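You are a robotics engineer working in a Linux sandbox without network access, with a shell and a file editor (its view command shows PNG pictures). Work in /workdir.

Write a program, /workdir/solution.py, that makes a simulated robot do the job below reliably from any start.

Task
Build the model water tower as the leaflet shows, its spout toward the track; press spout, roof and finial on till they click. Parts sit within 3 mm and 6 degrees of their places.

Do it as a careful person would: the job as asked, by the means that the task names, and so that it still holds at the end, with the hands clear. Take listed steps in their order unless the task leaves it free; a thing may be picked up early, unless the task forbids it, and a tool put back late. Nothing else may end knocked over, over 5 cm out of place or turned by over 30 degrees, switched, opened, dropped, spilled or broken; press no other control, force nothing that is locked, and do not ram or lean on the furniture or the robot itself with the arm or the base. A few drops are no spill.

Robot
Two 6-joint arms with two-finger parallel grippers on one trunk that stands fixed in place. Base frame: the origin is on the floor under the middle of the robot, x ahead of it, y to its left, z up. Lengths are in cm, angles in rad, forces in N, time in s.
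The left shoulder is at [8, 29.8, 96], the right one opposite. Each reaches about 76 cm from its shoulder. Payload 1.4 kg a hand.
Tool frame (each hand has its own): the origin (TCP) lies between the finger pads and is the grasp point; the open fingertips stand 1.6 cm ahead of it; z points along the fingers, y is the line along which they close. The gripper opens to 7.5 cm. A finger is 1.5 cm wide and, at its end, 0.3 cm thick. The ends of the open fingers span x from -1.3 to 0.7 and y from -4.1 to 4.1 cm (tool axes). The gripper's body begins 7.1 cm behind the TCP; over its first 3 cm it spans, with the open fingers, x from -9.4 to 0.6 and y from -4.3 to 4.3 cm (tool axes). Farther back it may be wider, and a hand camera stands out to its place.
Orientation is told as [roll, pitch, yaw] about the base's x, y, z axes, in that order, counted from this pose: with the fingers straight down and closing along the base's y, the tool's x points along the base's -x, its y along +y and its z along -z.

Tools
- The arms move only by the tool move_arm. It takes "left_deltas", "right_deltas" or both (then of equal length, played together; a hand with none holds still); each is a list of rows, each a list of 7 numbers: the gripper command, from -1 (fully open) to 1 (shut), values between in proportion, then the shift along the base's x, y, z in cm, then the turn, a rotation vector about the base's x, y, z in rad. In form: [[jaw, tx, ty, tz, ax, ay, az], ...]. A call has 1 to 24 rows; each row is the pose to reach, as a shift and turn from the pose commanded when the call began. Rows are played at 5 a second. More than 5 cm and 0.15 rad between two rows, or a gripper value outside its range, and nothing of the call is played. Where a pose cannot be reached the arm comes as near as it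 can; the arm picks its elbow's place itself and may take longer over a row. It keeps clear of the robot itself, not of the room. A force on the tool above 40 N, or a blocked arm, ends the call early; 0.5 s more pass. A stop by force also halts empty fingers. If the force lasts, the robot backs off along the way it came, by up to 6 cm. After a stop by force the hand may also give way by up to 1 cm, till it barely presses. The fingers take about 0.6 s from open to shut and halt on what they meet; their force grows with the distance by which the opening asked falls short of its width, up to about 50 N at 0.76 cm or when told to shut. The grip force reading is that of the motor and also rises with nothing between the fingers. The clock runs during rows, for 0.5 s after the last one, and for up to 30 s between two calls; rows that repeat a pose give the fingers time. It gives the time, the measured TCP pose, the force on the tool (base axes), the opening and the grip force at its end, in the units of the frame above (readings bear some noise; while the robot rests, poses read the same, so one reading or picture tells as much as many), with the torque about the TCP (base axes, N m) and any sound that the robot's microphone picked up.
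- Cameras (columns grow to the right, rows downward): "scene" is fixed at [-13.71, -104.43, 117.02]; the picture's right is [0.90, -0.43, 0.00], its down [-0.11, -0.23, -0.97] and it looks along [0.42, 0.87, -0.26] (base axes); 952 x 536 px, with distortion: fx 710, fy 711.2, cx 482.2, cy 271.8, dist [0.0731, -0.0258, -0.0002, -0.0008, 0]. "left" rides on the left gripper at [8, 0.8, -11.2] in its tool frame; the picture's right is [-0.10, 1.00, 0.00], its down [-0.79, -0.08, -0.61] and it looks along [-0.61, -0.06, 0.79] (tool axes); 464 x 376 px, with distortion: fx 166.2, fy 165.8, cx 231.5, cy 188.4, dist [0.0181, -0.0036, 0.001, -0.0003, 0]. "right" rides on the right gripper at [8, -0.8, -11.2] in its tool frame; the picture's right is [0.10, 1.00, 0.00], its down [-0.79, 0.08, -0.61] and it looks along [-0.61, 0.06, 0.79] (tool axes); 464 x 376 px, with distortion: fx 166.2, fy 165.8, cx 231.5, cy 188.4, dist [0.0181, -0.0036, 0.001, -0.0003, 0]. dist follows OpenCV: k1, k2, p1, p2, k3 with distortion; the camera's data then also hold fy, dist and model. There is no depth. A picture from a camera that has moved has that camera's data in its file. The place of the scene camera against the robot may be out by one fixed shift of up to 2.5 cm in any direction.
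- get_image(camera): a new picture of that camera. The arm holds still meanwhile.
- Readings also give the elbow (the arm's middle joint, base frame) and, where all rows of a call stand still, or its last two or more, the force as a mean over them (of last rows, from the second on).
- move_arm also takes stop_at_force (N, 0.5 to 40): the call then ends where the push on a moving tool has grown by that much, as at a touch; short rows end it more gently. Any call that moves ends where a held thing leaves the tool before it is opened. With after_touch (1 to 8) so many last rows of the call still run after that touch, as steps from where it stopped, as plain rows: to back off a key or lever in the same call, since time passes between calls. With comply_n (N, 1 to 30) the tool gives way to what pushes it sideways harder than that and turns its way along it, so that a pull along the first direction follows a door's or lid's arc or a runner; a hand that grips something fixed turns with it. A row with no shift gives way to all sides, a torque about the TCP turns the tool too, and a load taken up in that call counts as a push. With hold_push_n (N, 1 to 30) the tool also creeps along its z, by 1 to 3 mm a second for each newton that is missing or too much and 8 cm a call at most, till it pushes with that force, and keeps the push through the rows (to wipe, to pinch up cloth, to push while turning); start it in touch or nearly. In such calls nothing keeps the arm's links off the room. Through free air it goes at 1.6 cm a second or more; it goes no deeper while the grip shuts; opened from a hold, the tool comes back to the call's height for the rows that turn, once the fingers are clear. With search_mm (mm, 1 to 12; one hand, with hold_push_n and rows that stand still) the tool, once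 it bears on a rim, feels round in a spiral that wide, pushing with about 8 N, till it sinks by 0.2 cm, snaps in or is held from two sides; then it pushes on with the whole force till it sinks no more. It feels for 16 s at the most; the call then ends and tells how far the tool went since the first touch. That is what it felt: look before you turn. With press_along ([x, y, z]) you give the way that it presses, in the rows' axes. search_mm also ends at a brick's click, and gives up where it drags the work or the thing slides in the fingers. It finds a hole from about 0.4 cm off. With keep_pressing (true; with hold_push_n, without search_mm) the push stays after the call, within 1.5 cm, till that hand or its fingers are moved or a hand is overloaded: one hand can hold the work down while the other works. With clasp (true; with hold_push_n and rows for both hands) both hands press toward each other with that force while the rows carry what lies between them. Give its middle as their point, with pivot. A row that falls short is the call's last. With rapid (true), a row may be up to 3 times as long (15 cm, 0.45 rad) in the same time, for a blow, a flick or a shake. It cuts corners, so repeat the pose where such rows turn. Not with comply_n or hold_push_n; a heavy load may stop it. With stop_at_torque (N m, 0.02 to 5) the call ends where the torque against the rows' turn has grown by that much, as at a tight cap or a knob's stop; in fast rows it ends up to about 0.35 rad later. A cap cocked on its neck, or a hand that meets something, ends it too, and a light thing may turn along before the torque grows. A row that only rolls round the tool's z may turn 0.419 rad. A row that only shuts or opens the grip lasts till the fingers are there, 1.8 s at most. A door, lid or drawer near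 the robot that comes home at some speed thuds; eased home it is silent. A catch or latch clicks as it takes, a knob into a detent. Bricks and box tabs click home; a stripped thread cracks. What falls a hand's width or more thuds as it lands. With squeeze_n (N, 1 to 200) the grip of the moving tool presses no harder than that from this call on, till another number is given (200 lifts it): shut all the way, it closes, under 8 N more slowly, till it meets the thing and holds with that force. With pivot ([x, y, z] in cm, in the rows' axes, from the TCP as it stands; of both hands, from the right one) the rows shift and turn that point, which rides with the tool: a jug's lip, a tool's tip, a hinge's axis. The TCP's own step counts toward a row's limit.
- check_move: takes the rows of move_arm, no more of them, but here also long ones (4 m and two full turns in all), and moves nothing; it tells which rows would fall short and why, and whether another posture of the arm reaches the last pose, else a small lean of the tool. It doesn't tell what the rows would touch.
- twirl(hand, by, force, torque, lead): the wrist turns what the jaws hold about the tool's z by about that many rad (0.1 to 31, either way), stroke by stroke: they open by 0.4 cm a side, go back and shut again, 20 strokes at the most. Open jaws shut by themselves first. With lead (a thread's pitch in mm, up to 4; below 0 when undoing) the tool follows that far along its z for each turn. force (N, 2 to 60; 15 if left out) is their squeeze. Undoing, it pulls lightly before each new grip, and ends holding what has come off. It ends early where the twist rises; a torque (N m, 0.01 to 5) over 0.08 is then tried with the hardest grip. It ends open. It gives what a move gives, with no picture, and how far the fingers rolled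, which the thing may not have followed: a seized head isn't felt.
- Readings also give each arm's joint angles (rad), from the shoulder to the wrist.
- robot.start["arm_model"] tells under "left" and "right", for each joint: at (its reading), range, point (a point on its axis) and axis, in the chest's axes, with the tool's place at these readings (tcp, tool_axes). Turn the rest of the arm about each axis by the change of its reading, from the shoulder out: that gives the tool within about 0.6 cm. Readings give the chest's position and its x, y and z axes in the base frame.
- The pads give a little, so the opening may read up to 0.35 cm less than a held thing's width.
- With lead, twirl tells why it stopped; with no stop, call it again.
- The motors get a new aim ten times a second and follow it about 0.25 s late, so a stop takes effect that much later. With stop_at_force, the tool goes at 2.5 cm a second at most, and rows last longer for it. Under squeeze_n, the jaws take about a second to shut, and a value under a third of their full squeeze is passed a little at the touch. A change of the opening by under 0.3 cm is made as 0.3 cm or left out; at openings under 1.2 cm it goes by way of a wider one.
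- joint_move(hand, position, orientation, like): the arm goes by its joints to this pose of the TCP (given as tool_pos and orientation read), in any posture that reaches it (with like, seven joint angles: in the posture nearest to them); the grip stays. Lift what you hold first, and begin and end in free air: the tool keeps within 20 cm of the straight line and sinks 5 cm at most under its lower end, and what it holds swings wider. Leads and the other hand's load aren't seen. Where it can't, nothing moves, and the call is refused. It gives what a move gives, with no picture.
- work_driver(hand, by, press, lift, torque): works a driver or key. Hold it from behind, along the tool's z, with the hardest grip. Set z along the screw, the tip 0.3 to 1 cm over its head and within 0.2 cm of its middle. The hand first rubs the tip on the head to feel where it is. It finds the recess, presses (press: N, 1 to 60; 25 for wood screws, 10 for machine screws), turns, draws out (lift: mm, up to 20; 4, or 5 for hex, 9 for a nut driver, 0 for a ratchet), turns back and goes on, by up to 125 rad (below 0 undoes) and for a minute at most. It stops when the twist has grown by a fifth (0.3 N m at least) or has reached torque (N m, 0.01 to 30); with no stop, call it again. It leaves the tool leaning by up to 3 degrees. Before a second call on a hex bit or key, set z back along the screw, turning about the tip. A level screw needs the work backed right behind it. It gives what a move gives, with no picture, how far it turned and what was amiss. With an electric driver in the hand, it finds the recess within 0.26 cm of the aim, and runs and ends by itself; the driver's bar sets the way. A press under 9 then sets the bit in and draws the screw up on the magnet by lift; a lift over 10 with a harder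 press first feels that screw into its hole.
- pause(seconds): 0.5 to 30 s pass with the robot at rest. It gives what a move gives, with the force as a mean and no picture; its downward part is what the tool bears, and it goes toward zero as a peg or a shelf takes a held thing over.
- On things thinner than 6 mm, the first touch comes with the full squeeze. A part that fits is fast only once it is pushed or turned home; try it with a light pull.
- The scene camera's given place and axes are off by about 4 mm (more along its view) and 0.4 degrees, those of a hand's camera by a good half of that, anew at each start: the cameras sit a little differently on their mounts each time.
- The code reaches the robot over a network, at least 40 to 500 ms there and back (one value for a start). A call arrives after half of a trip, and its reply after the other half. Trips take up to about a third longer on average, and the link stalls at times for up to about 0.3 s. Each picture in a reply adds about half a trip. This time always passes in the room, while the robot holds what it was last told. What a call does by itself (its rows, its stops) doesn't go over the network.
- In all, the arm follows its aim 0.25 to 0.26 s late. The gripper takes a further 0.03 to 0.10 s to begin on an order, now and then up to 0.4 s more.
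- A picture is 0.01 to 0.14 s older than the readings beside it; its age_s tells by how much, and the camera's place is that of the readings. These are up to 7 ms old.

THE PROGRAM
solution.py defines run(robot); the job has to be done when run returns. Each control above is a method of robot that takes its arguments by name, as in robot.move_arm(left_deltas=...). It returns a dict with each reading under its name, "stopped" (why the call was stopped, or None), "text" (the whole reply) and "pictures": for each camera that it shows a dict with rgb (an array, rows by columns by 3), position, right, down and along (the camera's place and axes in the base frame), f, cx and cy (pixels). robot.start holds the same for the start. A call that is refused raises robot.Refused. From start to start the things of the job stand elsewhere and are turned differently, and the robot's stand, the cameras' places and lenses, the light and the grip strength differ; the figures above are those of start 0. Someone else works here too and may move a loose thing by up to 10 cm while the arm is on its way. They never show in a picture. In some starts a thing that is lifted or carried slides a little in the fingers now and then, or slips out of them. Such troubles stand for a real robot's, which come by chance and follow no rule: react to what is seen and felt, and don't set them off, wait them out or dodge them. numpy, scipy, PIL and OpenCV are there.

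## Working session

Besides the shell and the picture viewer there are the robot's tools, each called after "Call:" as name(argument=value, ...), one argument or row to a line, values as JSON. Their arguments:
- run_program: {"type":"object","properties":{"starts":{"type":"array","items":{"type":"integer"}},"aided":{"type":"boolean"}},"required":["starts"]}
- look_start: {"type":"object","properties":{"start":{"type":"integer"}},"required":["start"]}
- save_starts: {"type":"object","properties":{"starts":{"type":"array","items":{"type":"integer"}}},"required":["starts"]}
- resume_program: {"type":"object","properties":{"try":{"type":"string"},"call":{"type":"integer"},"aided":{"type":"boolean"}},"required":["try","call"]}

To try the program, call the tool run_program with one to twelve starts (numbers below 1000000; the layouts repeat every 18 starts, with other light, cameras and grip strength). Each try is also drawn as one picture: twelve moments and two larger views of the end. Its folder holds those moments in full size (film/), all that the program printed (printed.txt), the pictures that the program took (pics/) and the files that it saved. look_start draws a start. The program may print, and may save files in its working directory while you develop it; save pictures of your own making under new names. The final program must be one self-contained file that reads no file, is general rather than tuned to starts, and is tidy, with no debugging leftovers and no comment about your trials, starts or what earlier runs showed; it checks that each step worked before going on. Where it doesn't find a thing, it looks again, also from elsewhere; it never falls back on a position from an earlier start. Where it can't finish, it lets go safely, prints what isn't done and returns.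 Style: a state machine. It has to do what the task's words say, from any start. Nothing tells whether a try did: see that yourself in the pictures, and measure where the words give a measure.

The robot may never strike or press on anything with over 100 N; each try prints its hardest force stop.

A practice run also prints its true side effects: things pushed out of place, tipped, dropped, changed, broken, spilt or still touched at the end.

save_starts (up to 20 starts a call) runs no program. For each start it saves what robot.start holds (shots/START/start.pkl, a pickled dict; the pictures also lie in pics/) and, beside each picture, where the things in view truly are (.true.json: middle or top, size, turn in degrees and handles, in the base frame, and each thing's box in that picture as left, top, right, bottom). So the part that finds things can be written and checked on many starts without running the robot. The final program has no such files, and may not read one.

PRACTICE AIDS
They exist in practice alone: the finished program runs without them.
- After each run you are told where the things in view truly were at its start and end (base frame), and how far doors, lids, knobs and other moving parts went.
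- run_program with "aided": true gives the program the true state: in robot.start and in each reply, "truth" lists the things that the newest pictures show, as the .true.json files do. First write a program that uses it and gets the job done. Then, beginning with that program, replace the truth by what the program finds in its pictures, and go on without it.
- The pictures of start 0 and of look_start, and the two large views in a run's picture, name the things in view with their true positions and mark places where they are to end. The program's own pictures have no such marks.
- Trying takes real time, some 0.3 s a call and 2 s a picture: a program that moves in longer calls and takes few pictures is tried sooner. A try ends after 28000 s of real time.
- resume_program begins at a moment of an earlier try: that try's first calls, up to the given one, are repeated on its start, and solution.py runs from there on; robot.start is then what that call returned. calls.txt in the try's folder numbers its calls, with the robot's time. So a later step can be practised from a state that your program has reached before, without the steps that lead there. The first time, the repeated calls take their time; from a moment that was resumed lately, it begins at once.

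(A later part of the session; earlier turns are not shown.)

```bash
cd /workdir && cat src/h_find.py; cat dev/ed.py; grep -n "yaw_of\|to_rpy" -r dev/dbg.py dev/replay.py src/*.py | head; sed -n 100,140p tmp/final.py; sed -n 778,830p tmp/final.py
```

```text
from g_grasp import *
from scipy.spatial.transform import Rotation

# ----------------------------------------------------------------------------
# Finding things: colours propose poses, edges confirm them
# ----------------------------------------------------------------------------
TONES = np.array([[1 / 3, 1, -0.5], [1 / 3, 0, 1], [1 / 3, -1, -0.5]], np.float32)


def tones(rgb):
    """Lightness, warmth and greenness, on scales that light and exposure only shift."""
    return np.log(np.asarray(rgb, np.float32) + 8) @ TONES


def misfit(seen, expected, shade, cast=0.035):
    """From 0 to 1: how unlike the tones seen are those expected, allowing that much for shade and colour cast."""
    off, cast = seen - expected, cast + 0.1 * np.abs(expected[..., 1])
    d = (off[..., 0] / shade) ** 2 + (off[..., 1] / cast) ** 2 + (2 * off[..., 2] / cast) ** 2
    return d / (d + 4)


def local_median(image, window):
    """The median of an image of tones, about zero, over so many pixels each way."""
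    coded = np.clip(image[::2, ::2] * [80, 160, 320] + 128.5, 0, 255).astype(np.uint8)
    median = (cv2.medianBlur(coded, 2 * min(60, int(window / 4) + 1) + 1) - 128.0) / [80, 160, 320]
    return cv2.resize(median.astype(np.float32), image.shape[1::-1])


class Tints:
    """A view's tones, and for each pixel how strange it is beside the known scene and beside its surroundings.
    size (cm) is that of the largest thing that is looked for."""

    def __init__(self, view, scene, hands, size):
        self.view = view
        uv = np.mgrid[0.5:view.size[0]:2, 0.5:view.size[1]:2].T
        rays, ground = view.rays(uv).reshape(-1, 3), view.on_level(uv, TABLE_Z)
        depth, colour, normal = cast_scene(scene, self.eye, rays)
        for shape, T, grow in hands:
            depth[np.isfinite(shape.cast(T, self.eye, rays, grow + 0.1)[0])] = 0
        self.depth, level = depth.reshape(uv.shape[:2]), tones(TABLE_GREY)
        expected = tones(shaded(np.where(np.isnan(colour), TABLE_GREY, colour), normal)).reshape(ground.shape)
        seen, free = tones(view.smooth), self.depth > 0
        small = cv2.resize(seen, free.shape[::-1], interpolation=cv2.INTER_AREA)
        table = (small - expected)[free & (np.abs(ground[..., :2] - [43, 3]) < [23, 38]).all(-1)]
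        table = table if len(table) > 300 else (small - expected)[free]
        white = np.median(table[table[:, 1] < np.percentile(table[:, 1], 60)], 0)
        off, window = small - expected - white, 1.2 * size * self.scale
        light = (white + local_median(off * (free & (np.abs(off[..., 1]) < 0.15))[..., None], window)).astype(np.float32)
        self.small = small - light
        self.strange = misfit(self.small, level + local_median((self.small - level) * free[..., None], window), 0.13)
        shade = np.where(np.abs(expected - level).max(-1) < 0.01, np.float32(0.13), np.float32(0.3))
        for step in ((0, 0), (0, 1), (0, -1), (1, 0), (-1, 0)):
            shifted_scene = np.roll(expected, step, (0, 1)), np.roll(shade, step, (0, 1))
            self.strange = np.minimum(self.strange, misfit(self.small, *shifted_scene))
        self.layers = np.dstack([seen - cv2.resize(light, view.size), cv2.resize(self.strange, view.size)])
        du, dv = view.du / (view.smooth + 20), view.dv / (view.smooth + 20)
        grain = np.dstack([(du * du - dv * dv).sum(2), 2 * (du * dv).sum(2)])
        self.ridges = cv2.GaussianBlur(grain / ((du * du + dv * dv).sum(2, keepdims=True) + 0.004), (0, 0), 1.1)

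    @property
    def eye(self):
        return self.view.T[:3, 3]

    @property
    def scale(self):
        """Pixels for a centimetre on the table."""
        return self.view.focal[0] / max(self.eye[2] - TABLE_Z, 12)

    def shows(self, points):
        """The points' pixels, and whether each is in sight."""
        uv = self.view.project(points)
        depth = lookup(self.depth, uv / 2 - 0.25, cv2.INTER_NEAREST)
        return uv, self.view.inside(uv, 0) & (depth > np.linalg.norm(points - self.eye, axis=-1) - 0.3)

    def blobs(self, colour, radius, points):
        """How much each point looks like the middle of a patch of that colour and radius."""
        gain = self.strange - np.minimum(misfit(self.small, tones(colour), 0.25),
                                         misfit(self.small, tones(np.multiply(colour, 0.5)), 0.3, 0.06))
        gain = np.maximum(gain, -0.1) * (self.depth > 0)
        uv, shown = self.shows(points)
        return lookup(cv2.GaussianBlur(gain.astype(np.float32), (0, 0), 0.25 * radius * self.scale), uv / 2 - 0.25) * shown

    def agreement(self, part, poses):
        """For each pose: how much better the part explains the pixels that it covers, and how many those are."""
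        points, normals, colours = part.speckles
        turns = poses[:, :3, :3].transpose(0, 2, 1)
        points, normals = points @ turns + poses[:, None, :3, 3], normals @ turns
        back = self.eye - points
        cover = (normals * back).sum(-1) * self.view.focal.prod() / (back * back).sum(-1) ** 1.5
        which, speckle = np.nonzero(cover > 0)
        uv, shown = self.shows(points[which, speckle])
        cover, layers = cover[which, speckle] * shown, lookup(self.layers, uv)
        facing = unit(normals[which, speckle])
        steep = np.minimum(1 - facing[:, 2], 1)
        gain = layers[:, 3] - misfit(layers[:, :3], tones(shaded(colours[speckle], facing)), 0.22 + 0.15 * steep,
                                     0.035 + 0.05 * steep)
        return np.array([np.bincount(which, weights, len(poses)) for weights in (gain * cover, cover)])

    def alignment(self, edges, poses):
        """For each pose: how many of the edges run along ridges of the picture."""
        step = len(edges.local) // 70 + 1
        uv = self.view.project(edges.local[::step] @ poses[:, :3, :3].transpose(0, 2, 1) + poses[:, None, :3, 3])
        nu, nv = edges.normals[::step].T
        along = (lookup(self.ridges, uv) * np.column_stack([nu * nu - nv * nv, 2 * nu * nv])).sum(-1)
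        return (along * self.view.inside(uv)) @ edges.weights[::step] * step


def agreement(tints, part, poses):
    return np.hstack([sum(tint.agreement(part, poses[i:i + 500]) for tint in tints) for i in range(0, len(poses), 500)])


def refine(tints, part, T, cov, rng, ground=None):
    """The pose near T, within the spread cov about the part's middle, whose colours and outline agree best."""
    root, centre = np.linalg.cholesky(cov + 1e-12 * np.eye(6)), part.shape.centre
    cover, outlines = agreement(tints, part, T[None])[1, 0], []
    for tint in tints:
        edges = Edges(tint.view, part.shape, T)
        edges.weights *= tint.shows(apply(T, edges.local))[1]
        outlines.append(edges)
    best = np.vstack([np.zeros(6), rng.normal(size=(249, 6)) * rng.uniform(0.4, 1.2, (249, 1))])
    for _ in range(8):
        nudges = best @ root.T
        poses = np.tile(np.eye(4), (len(best), 1, 1))
        poses[:, :3, :3] = Rotation.from_rotvec(nudges[:, 3:]).as_matrix() @ T[:3, :3]
        poses[:, :3, 3] = apply(T, centre) + nudges[:, :3] - poses[:, :3, :3] @ centre
        score = agreement(tints, part, poses)[0] - 0.004 * cover * (best ** 2).sum(1)
        score += 12 * sum(tint.alignment(edges, poses) for tint, edges in zip(tints, outlines))
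        if ground:
            score -= 0.4 * cover * np.maximum(ground.lift(part, poses) - 0.1, 0)
        order = np.argsort(-score)[:20]
        elite = best[order]
        scatter = np.linalg.cholesky(0.7 * np.cov(elite.T) + 1e-4 * np.eye(6))
        best = np.vstack([elite, np.repeat(elite[:10], 10, 0) + rng.normal(size=(100, 6)) @ scatter.T])
    return poses[order[0]]


class Finder(Mover):
    def tints(self, views, size, but=()):
        found = []
        for view in views:
            with self.recalling(view):
                found.append(Tints(view, self.scene(but), self.hands(view.arm), size))
        return found

    def absent(self, views, body):
        """In deep shade the edges of a part are lost, but not its colour."""
        if not super().absent(views, body) or body.holder or not body.part.pinches:
            return super().absent(views, body)
        gain, cover = agreement(self.tints(views, 7, [body]), body.part, body.pose[None])[:, 0]
        print("      colour", body.name, gain / (cover + 1e-6))  #DBG
        return gain < 0.13 * cover

    def clearest(self, tints, point, count):
        """So many of the views that show the point's surroundings, the nearest first; with no count, all views."""
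        around = point + 1.5 * np.vstack([np.eye(3), -np.eye(3)[:2]])
        merits = [(tint.shows(around)[1].mean() / norm(point - tint.eye) ** 2, tint) for tint in tints]
        return [tint for merit, tint in sorted(merits, key=lambda pair: -pair[0])[:count] if merit > 0 or not count]

    def suspects(self, part, tints, ground):
        """For each place where the part's colour shows: the views of it, and likely poses there, the best first."""
        points, normals, colours = part.speckles
        main = (colours == part.shape.colours[0]).all(1)
        areas = np.linalg.norm(normals[main], axis=1)
        anchor, radius = areas @ points[main] / areas.sum(), math.sqrt(areas.sum() / 16)
        rests = [shifted(T, -apply(T, anchor) * [1, 1, 0]) for T, _ in part.rests]
        rises = {round(apply(T, anchor)[2] / 1.5) * 1.5 or 0.8 for T in rests}
        spots = np.array([ground.points + rise * Z for rise in rises])
        heat = sum(tint.blobs(part.shape.colours[0], radius, spots) for tint in tints).max(0)
        if part.pinches and self.leaflet.T is not None:
            across, behind, _ = apply(inv(self.leaflet.T), ground.points).transpose(2, 0, 1)
            heat[(behind > -1.5) & (np.abs(across) < 22)] = 0
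        steps = (0.2 * radius + 0.15) * np.vstack([np.zeros(3), ring(1, 0, 6), ring(2, 0, 12)])
        found, hottest = [], abs(heat.max())
        while len(found) < 6 and heat.max() > 0.25 * hottest:
            peak = ground.points[np.unravel_index(heat.argmax(), heat.shape)]
            heat[np.linalg.norm((ground.points - peak)[..., :2], axis=-1) < 1.5 * radius + 1.5] = 0
            seeing, seeds = self.clearest(tints, peak + Z, 3 if part.pinches else None), []
            for rest in rests if seeing else []:
                yaws = np.arange(0, 2 * np.pi / (len(part.twins) if abs(rest[2, 2]) > 0.99 else 1) - 0.01, np.pi / 10)
                if part.faces_robot:
                    yaws = np.linspace(-0.6, 0.6, 5) - np.pi / 2
                poses = np.array([at(*(peak + step)[:2], 0, yaw) @ rest for yaw in yaws for step in steps])
                poses[:, 2, 3] += ground.lift(part, poses)
                score = agreement(seeing, part, poses)[0].reshape(len(yaws), -1)
                top = score.max(1) * (1.3 if rest[2, 2] > 0.9 else 1)
                seeds += [(top[i], poses[i * len(steps) + score[i].argmax()])
                          for i in np.flatnonzero((top >= np.roll(top, 1)) & (top >= np.roll(top, -1)))]
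            found.append((seeing, [T for _, T in sorted(seeds, key=lambda seed: -seed[0])]))
        return found

    def confirm(self, body, tints):
        """Fits the body to the views in turn. Gives the share of its edges that were found, and a weight of evidence."""
        fits = []
        for tint in tints:
            with self.recalling(tint.view):
                cov = self.sighting(tint.view, body, body.centre)[1]
                vague = math.sqrt(np.trace(cov[:3, :3])) > 0.8
                hint = (refine([tint], body.part, body.pose, cov, self.rng), spread(0.5, 0.04)) if vague else None
                fits.append(self.measure(tint.view, body, hint))
        found, count = sum(fit.count * fit.match * (1 if fit.good else 0.6) for fit in fits), sum(fit.count for fit in fits)
        gain, cover = agreement(tints, body.part, body.pose[None])[:, 0]
        self.notes.append((round(found - 0.3 * count + 0.05 * gain), body.name, body.centre, body.T[:3, 2], " ".join("%.2f/%.0f%s" % (f.match, f.count, "" if f.good else "!") for f in fits)))  #DBG
        return found / (count + 5) * (gain > 0.03 * cover), found - 0.3 * count + 0.05 * gain

    def ground(self, body, area):
        """What the body may lie on within the area (two corners)."""
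        under = self.landmarks + self.stack(self.footing)[1:] if body.part.pinches else []
        return Ground([(each.shape, each.T) for each in self.known(self.stack(body)) if each in under], *area)

    def beneath(self, body):
        return self.ground(body, (body.centre[:2] - body.shape.radius, body.centre[:2] + body.shape.radius))

    def weigh(self, body, tints, trust, finds, toll=0.0):
        """Tries the body's pose against the views, and adds what comes of it to the finds if it is borne out.
        Then returns to the first of the finds, which is the state before the search. Gives the weight of evidence."""
        match, merit = self.confirm(body, tints) if tints else (0, 0)
        merit = trust * merit * (0.3 if any(norm(body.centre - decoy) < 2 for decoy in body.decoys) else 1) - toll
        if match > 0.38 and (body.holder or self.beneath(body).lift(body.part, body.T[None])[0] > -1.5):
            finds.append((merit, self.snapshot()))
        self.restore(finds[0][1])
        return merit

    def adopt(self, finds):
        merit, best = max(finds, key=lambda find: find[0])
        [print("      found" if merit else "      NOT found", *note) for note in sorted(self.notes, key=lambda n: -n[0])[:2 * (len(self.notes) > 0 and "rack" not in self.notes[0][1] and self.notes[0][1] not in ("footing", "leaflet"))]]  #DBG
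        self.restore(best)
        return merit > 0

    def locate_held(self, body, views):
        """Looks for the held body, which may have slid along the pads and swung about them."""
        arm, finds, tints = body.holder, [(0.0, self.snapshot())], self.tints(views, 7, [body])
        self.notes = []  #DBG
        slid = turned(arm.tool[:3, :3]) @ (9 * SLIPPED + spread(0.15, 0.02)) @ turned(arm.tool[:3, :3]).T
        self.weigh(body, tints, 1.1, finds)
        print("      believed", *self.notes[0])  #DBG
        for swing in (0, 0, -0.3, 0.3, -0.6, 0.6, -1, 1, -1.5, 1.5):
            T = refine(tints, body.part, arm.tool @ pose(rot(swing * Y)) @ body.T, slid, self.rng)
            toll = 2 + 8 * angle(T[:3, 2], body.pose[:3, 2])
            self.put(body, inv(arm.tool) @ T, spread([0.3, 0.15, 0.3], 0.06), arm)
            self.weigh(body, tints, 1, finds, toll)
        return self.adopt(finds)

    def slots(self, body):
        """The poses in the rack's free slots for such a body."""
        poses = [self.trestle_rack.T @ T for part, T in RACK_SLOTS if part is body.part]
        return [T for T in poses if all(norm((T - other.pose)[:3, 3]) > 2 for other in self.known([body]))]

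    def locate(self, body, views, area, seats):
        """Looks for the body where it is believed to be, in the seats and in the area; tells whether it is found."""
        part, finds, tried = body.part, [(0.0, self.snapshot())], []
        self.notes = []  #DBG
        tints, ground = self.tints(views, 7 if part.pinches else 22, self.stack(body)), self.ground(body, area)
        if body.T is not None:
            self.weigh(body, self.clearest(tints, body.centre, 4), 1.2, finds)
            print("      believed", *self.notes[:1])  #DBG
        for seat in seats:
            self.put(body, seat, spread(0.15, 0.03))
            self.weigh(body, self.clearest(tints, body.centre, 4), 1.2, finds)
        if part.pinches:
            rough, fine = spread([0.1 * part.shape.radius + 0.1] * 2 + [0.3], 0.1), spread([0.3, 0.3, 0.2], 0.08)
        else:
            rough = spread([0.01 * part.shape.radius ** 2] * 2 + [0.01], [0.001, 0.001, 0.12])
            fine = spread([3, 3, 0.02], [0.001, 0.001, 0.1])
        places = self.suspects(part, tints, ground)
        merits = np.zeros(len(places))
        for turn, (i, (seeing, poses)) in itertools.product(range(10 if part.pinches else 4), enumerate(places)):
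            weak = turn >= (2 if part.pinches else 1) and merits[i] < 0.5 * max(merit for merit, _ in finds)
            if turn >= len(poses) or weak or (turn >= 4 and merits[i] <= 0):
                continue
            T = refine(seeing, part, poses[turn], rough, self.rng, ground)
            if not any(part.alike(T, other) for other in tried):
                tried.append(T)
                self.put(body, T, fine)
                merits[i] = max(merits[i], self.weigh(body, seeing, 1.15 if T[2, 2] > 0.9 else 1, finds))
        return self.adopt(finds)

    def plug(self, body, base, T, cov):
        """Starts the body's estimate afresh, as plugged into base at the pose T."""
        self.put(body, T, spread(0, 0))
        self.rewrite(body.slot, self.body_rates(base, T[:3, 3]), 0)
        self.loosen(body, cov)
        body.base = base

    def rest(self, body):
        """Takes in that the body rests on level ground, where that agrees with what was seen of it."""
        part, T, middle = body.part, body.T, body.centre
        ups = np.array([T[:3, :3] @ twin[:3, :3] @ rest[2, :3] for rest, _ in part.rests for twin in part.twins])
        R = turn_onto(ups[ups[:, 2].argmax()], Z) @ T[:3, :3]
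        flat = pose(R, middle - R @ part.shape.centre)
        lowest, levels = apply(flat, part.shape.vertices)[:, 2].min(), self.beneath(body).points[..., 2].ravel()
        flat[2, 3] += levels[np.abs(levels - lowest).argmin()] - lowest
        noise = spread([50, 50, 0.04], [0.015, 0.015, 5])
        noise[3:, 3:] += part.round * np.outer(T[:3, 2], T[:3, 2])
        A, H, off = carry(T[:3, 3] - middle), self.body_rates(body, T[:3, 3]), gap(T, flat)
        noise = A @ noise @ A.T
        print("      rest", body.name, carry(middle - T[:3, 3]) @ off, off @ np.linalg.solve(H @ self.cov @ H.T + noise, off))  #DBG
        if off @ np.linalg.solve(H @ self.cov @ H.T + noise, off) < 12:
            self.tie(body, None, flat, noise)

    def siding(self, view, casing):
        """The casing has fine lines all over its sides but for a plain band at its foot.
        Gives the view's evidence that it is believed the right way up (above zero) or upside down."""
        evidence = 0.0
        with self.recalling(view):
            eye, length = view.T[:3, 3], casing.shape.high[2]
            along, across = np.mgrid[0.3:0.86:0.05, -0.7:0.71:0.07]
            for face in (casing.pose @ twin for twin in casing.part.twins):
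                energies, areas = [], []
                for z in (along, length - along):
                    points = apply(face, np.dstack([np.ones_like(z), across, z]))
                    rays, reach = unit(points - eye).reshape(-1, 3), np.linalg.norm(points - eye, axis=-1).ravel()
                    shown = view.inside(view.project(points)).ravel() & (rays @ face[:3, 0] < -0.45)
                    for shape, T, *_ in self.scene([casing]) + self.hands(view.arm):
                        shown &= shape.cast(T, eye, rays, 0.15)[0] > reach - 0.4
                    below, on, above = (lookup(view.rgb, view.project(points + step * face[:3, 2]), cv2.INTER_CUBIC).sum(-1)
                                        for step in (-0.13, 0, 0.13))
                    dark = ndimage.gaussian_filter1d((below + above) / (2 * on + 1) - 1, 1.5, axis=1).ravel()
                    energies.append(np.mean(np.minimum(dark[shown] ** 2, 0.02)) if shown.mean() > 0.6 else np.nan)
                    areas.append(cv2.contourArea(view.project(points[[0, 0, -1, -1], [0, -1, -1, 0]]).astype(np.float32)))
                if np.isfinite(energies).all():
                    print("      siding", np.sqrt(energies), np.round(areas))  #DBG
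                    evidence += (energies[1] - energies[0]) / sum(energies) * min(areas) / 100
        return evidence
"""tiny editing helper"""
def sub(name,old,new):
    import glob
    f=glob.glob('/workdir/src/%s_*.py'%name)[0]; s=open(f).read()
    assert s.count(old)==1,(name,s.count(old),old)
    open(f,'w').write(s.replace(old,new))
def cut(name,a,b,new):
    import glob
    f=glob.glob('/workdir/src/%s_*.py'%name)[0]; s=open(f).read()
    assert s.count(a)==1,(name,s.count(a),a)
    i=s.index(a); j=s.index(b,i) if b else len(s)
    open(f,'w').write(s[:i]+new+s[j:])
dev/dbg.py:93:        t=rec.truth[self.body.name]; print('      truth',t[0],t[2:],'est',self.body.centre,'%.0f %.0f'%(np.degrees(yaw_of(self.body.T)),np.degrees(angle(self.body.T[:3,2],Z))))
src/a_geom.py:89:def yaw_of(T):
src/a_geom.py:114:def to_rpy(R):
    """The covariance of a nudge with these standard deviations (one number, or one for each axis)."""
    return np.diag(np.r_[np.broadcast_to(shift, 3), np.broadcast_to(turn, 3)] ** 2.0)


def between(A, B, s):
    return nudged(A, s * gap(A, B))


def yaw_of(T):
    return math.atan2(T[1, 0], T[0, 0])


def angle(a, b):
    return math.acos(float(np.clip(unit(a) @ unit(b), -1, 1)))


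def turn_onto(a, b):
    """The shortest rotation that takes direction a to direction b."""
    axis = np.cross(unit(a), unit(b))
    if norm(axis) < 1e-9:
        axis = np.cross(a, X if abs(unit(a)[0]) < 0.9 else Y)
    return rot(unit(axis) * angle(a, b))


def tool_axes(closing, fingers):
    y, z = unit(closing), unit(fingers)
    return np.column_stack([np.cross(y, z), y, z])


def from_rpy(rpy):
    return rot(Z * rpy[2]) @ rot(Y * rpy[1]) @ rot(X * rpy[0]) @ HAND_DOWN


def to_rpy(R):
    M = R @ HAND_DOWN
    return [math.atan2(M[2, 1], M[2, 2]), -math.asin(float(np.clip(M[2, 0], -1, 1))),
            math.atan2(M[1, 0], M[0, 0])]


# ----------------------------------------------------------------------------
# Arm kinematics: base turn, three parallel pitch joints, wrist yaw, wrist roll
FOOTING = Part("footing", footing_shape())
TRESTLE_RACK = Part("trestle rack", trestle_rack_shape(), faces_robot=True)
TANK_RACK = Part("tank rack", tank_rack_shape(), faces_robot=True)
LEAFLET = Part("leaflet", leaflet_shape(), faces_robot=True)
CASING = Part("frost casing", casing_shape(), 4,
              [((0, 0, z), axis, 2.0, cost) for z, cost in ((5.7, 0), (3.9, 0.5), (1.5, 1.5)) for axis in (X, Y)])
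BENT = Part("bent", bent_shape(), 2, [((0, 0, 6.6), X, 5.2, 0), ((0, 0, 6.45), Y, 0.8, 0.3), ((0, 0, 4.0), X, 4.74, 0.6)])
PLATFORM = Part("platform", platform_shape(), 1,
                [((0, y, 0.5), X, 5.8, cost) for y, cost in ((-0.6, 0), (0.9, 0.3), (-2.0, 0.3))]
                + [((0, 0, 1.25), rot(Z * turn) @ X, 1.0, 1.0) for turn in np.arange(6) * np.pi / 6])
SPOUT = Part("spout", spout_shape(), 1, [((0, 0, 2.3), X, 1.15, 0), ((0, 0, 2.7), Y, 1.15, 0.3), ((0, 0, 1.5), Z, 3.0, 0.5)])
TANK = Part("tank", tank_shape(), ROUND, [((0, 0, 3.8), X, 5.6, 0), ((0, 0, 2.48), Z, 4.96, 2.0)])
ROOF = Part("roof", roof_shape(), ROUND, [((0, 0, 1.15), X, 5.9, 0)])
FINIAL = Part("finial", finial_shape(), ROUND,
              [((0, 0, 0.8), X, 1.3, 0), ((0, 0, 1.8), X, 0.88, 2.5), ((0, 0, 1.18), Z, 2.36, 2.5)])
LADDER = Part("ladder", ladder_shape(), 2, [((0, 0, z), X, 1.7, cost) for z, cost in ((12.2, 0), (9.0, 0.1), (5.0, 0.3))]
              + [((0.6, 0, z), Y, 0.3, 1.0) for z in (12.2, 9.5, 5.0)])
RACK_SLOTS = [(BENT, at(-4.5, 5, 0.8)), (BENT, at(-4.5, -5, 0.8)), (LADDER, at(5.5, 5, 0.8))]

# ----------------------------------------------------------------------------
# The gripper, in the tool's frame
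# ----------------------------------------------------------------------------
OPEN = 7.5
GRIPPER_GREY = (64, 64, 66)
FINGER_SECTIONS = [(1.51, -0.56, 0.0, 0.26), (-1.14, -2.78, 0.04, 0.735), (-2.85, -4.65, 0.15, 1.45),
                   (-4.6, -9.3, 0.3, 3.2), (-6.0, -9.3, 0.3, 3.2)]  # z, back x, inner y, outer y


def add_finger(shape, side, width):
    cuts = [np.array([[x, side * (width / 2 + y), z] for y in (inner, outer) for x in (0.62, back)])
            for z, back, inner, outer in FINGER_SECTIONS]
    for a, b in zip(cuts, cuts[1:]):
        shape.solid(np.vstack([a, b]), GRIPPER_GREY, 0)
    for a, b in zip(cuts[:2], cuts[1:3]):
        shape.line(a[1], b[1])
        shape.line(a[2], b[2])
    shape.line(cuts[0][0], cuts[0][1])
    shape.line(cuts[0][0], cuts[0][2])
    return shape


def add_palm(shape):
    shape.box((-9.4, 0.7), 8.8, (-8.2, -4.7), GRIPPER_GREY, 0)
    return shape.lathe([(2.8, -20), (2.8, -8.2)], GRIPPER_GREY, at(-4.4), 0)


def add_camera(shape):
    return shape.box((-2, 8), 1.6, (-12.2, -11.2), GRIPPER_GREY, 0).box((7.6, 9.9), 3.2, (-12.9, -10.6), GRIPPER_GREY, 0)


@lru_cache(maxsize=200)
def hand_shape(width, camera=False):
    shape = add_palm(add_finger(add_finger(Shape(0.25), 1, width), -1, width))
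```

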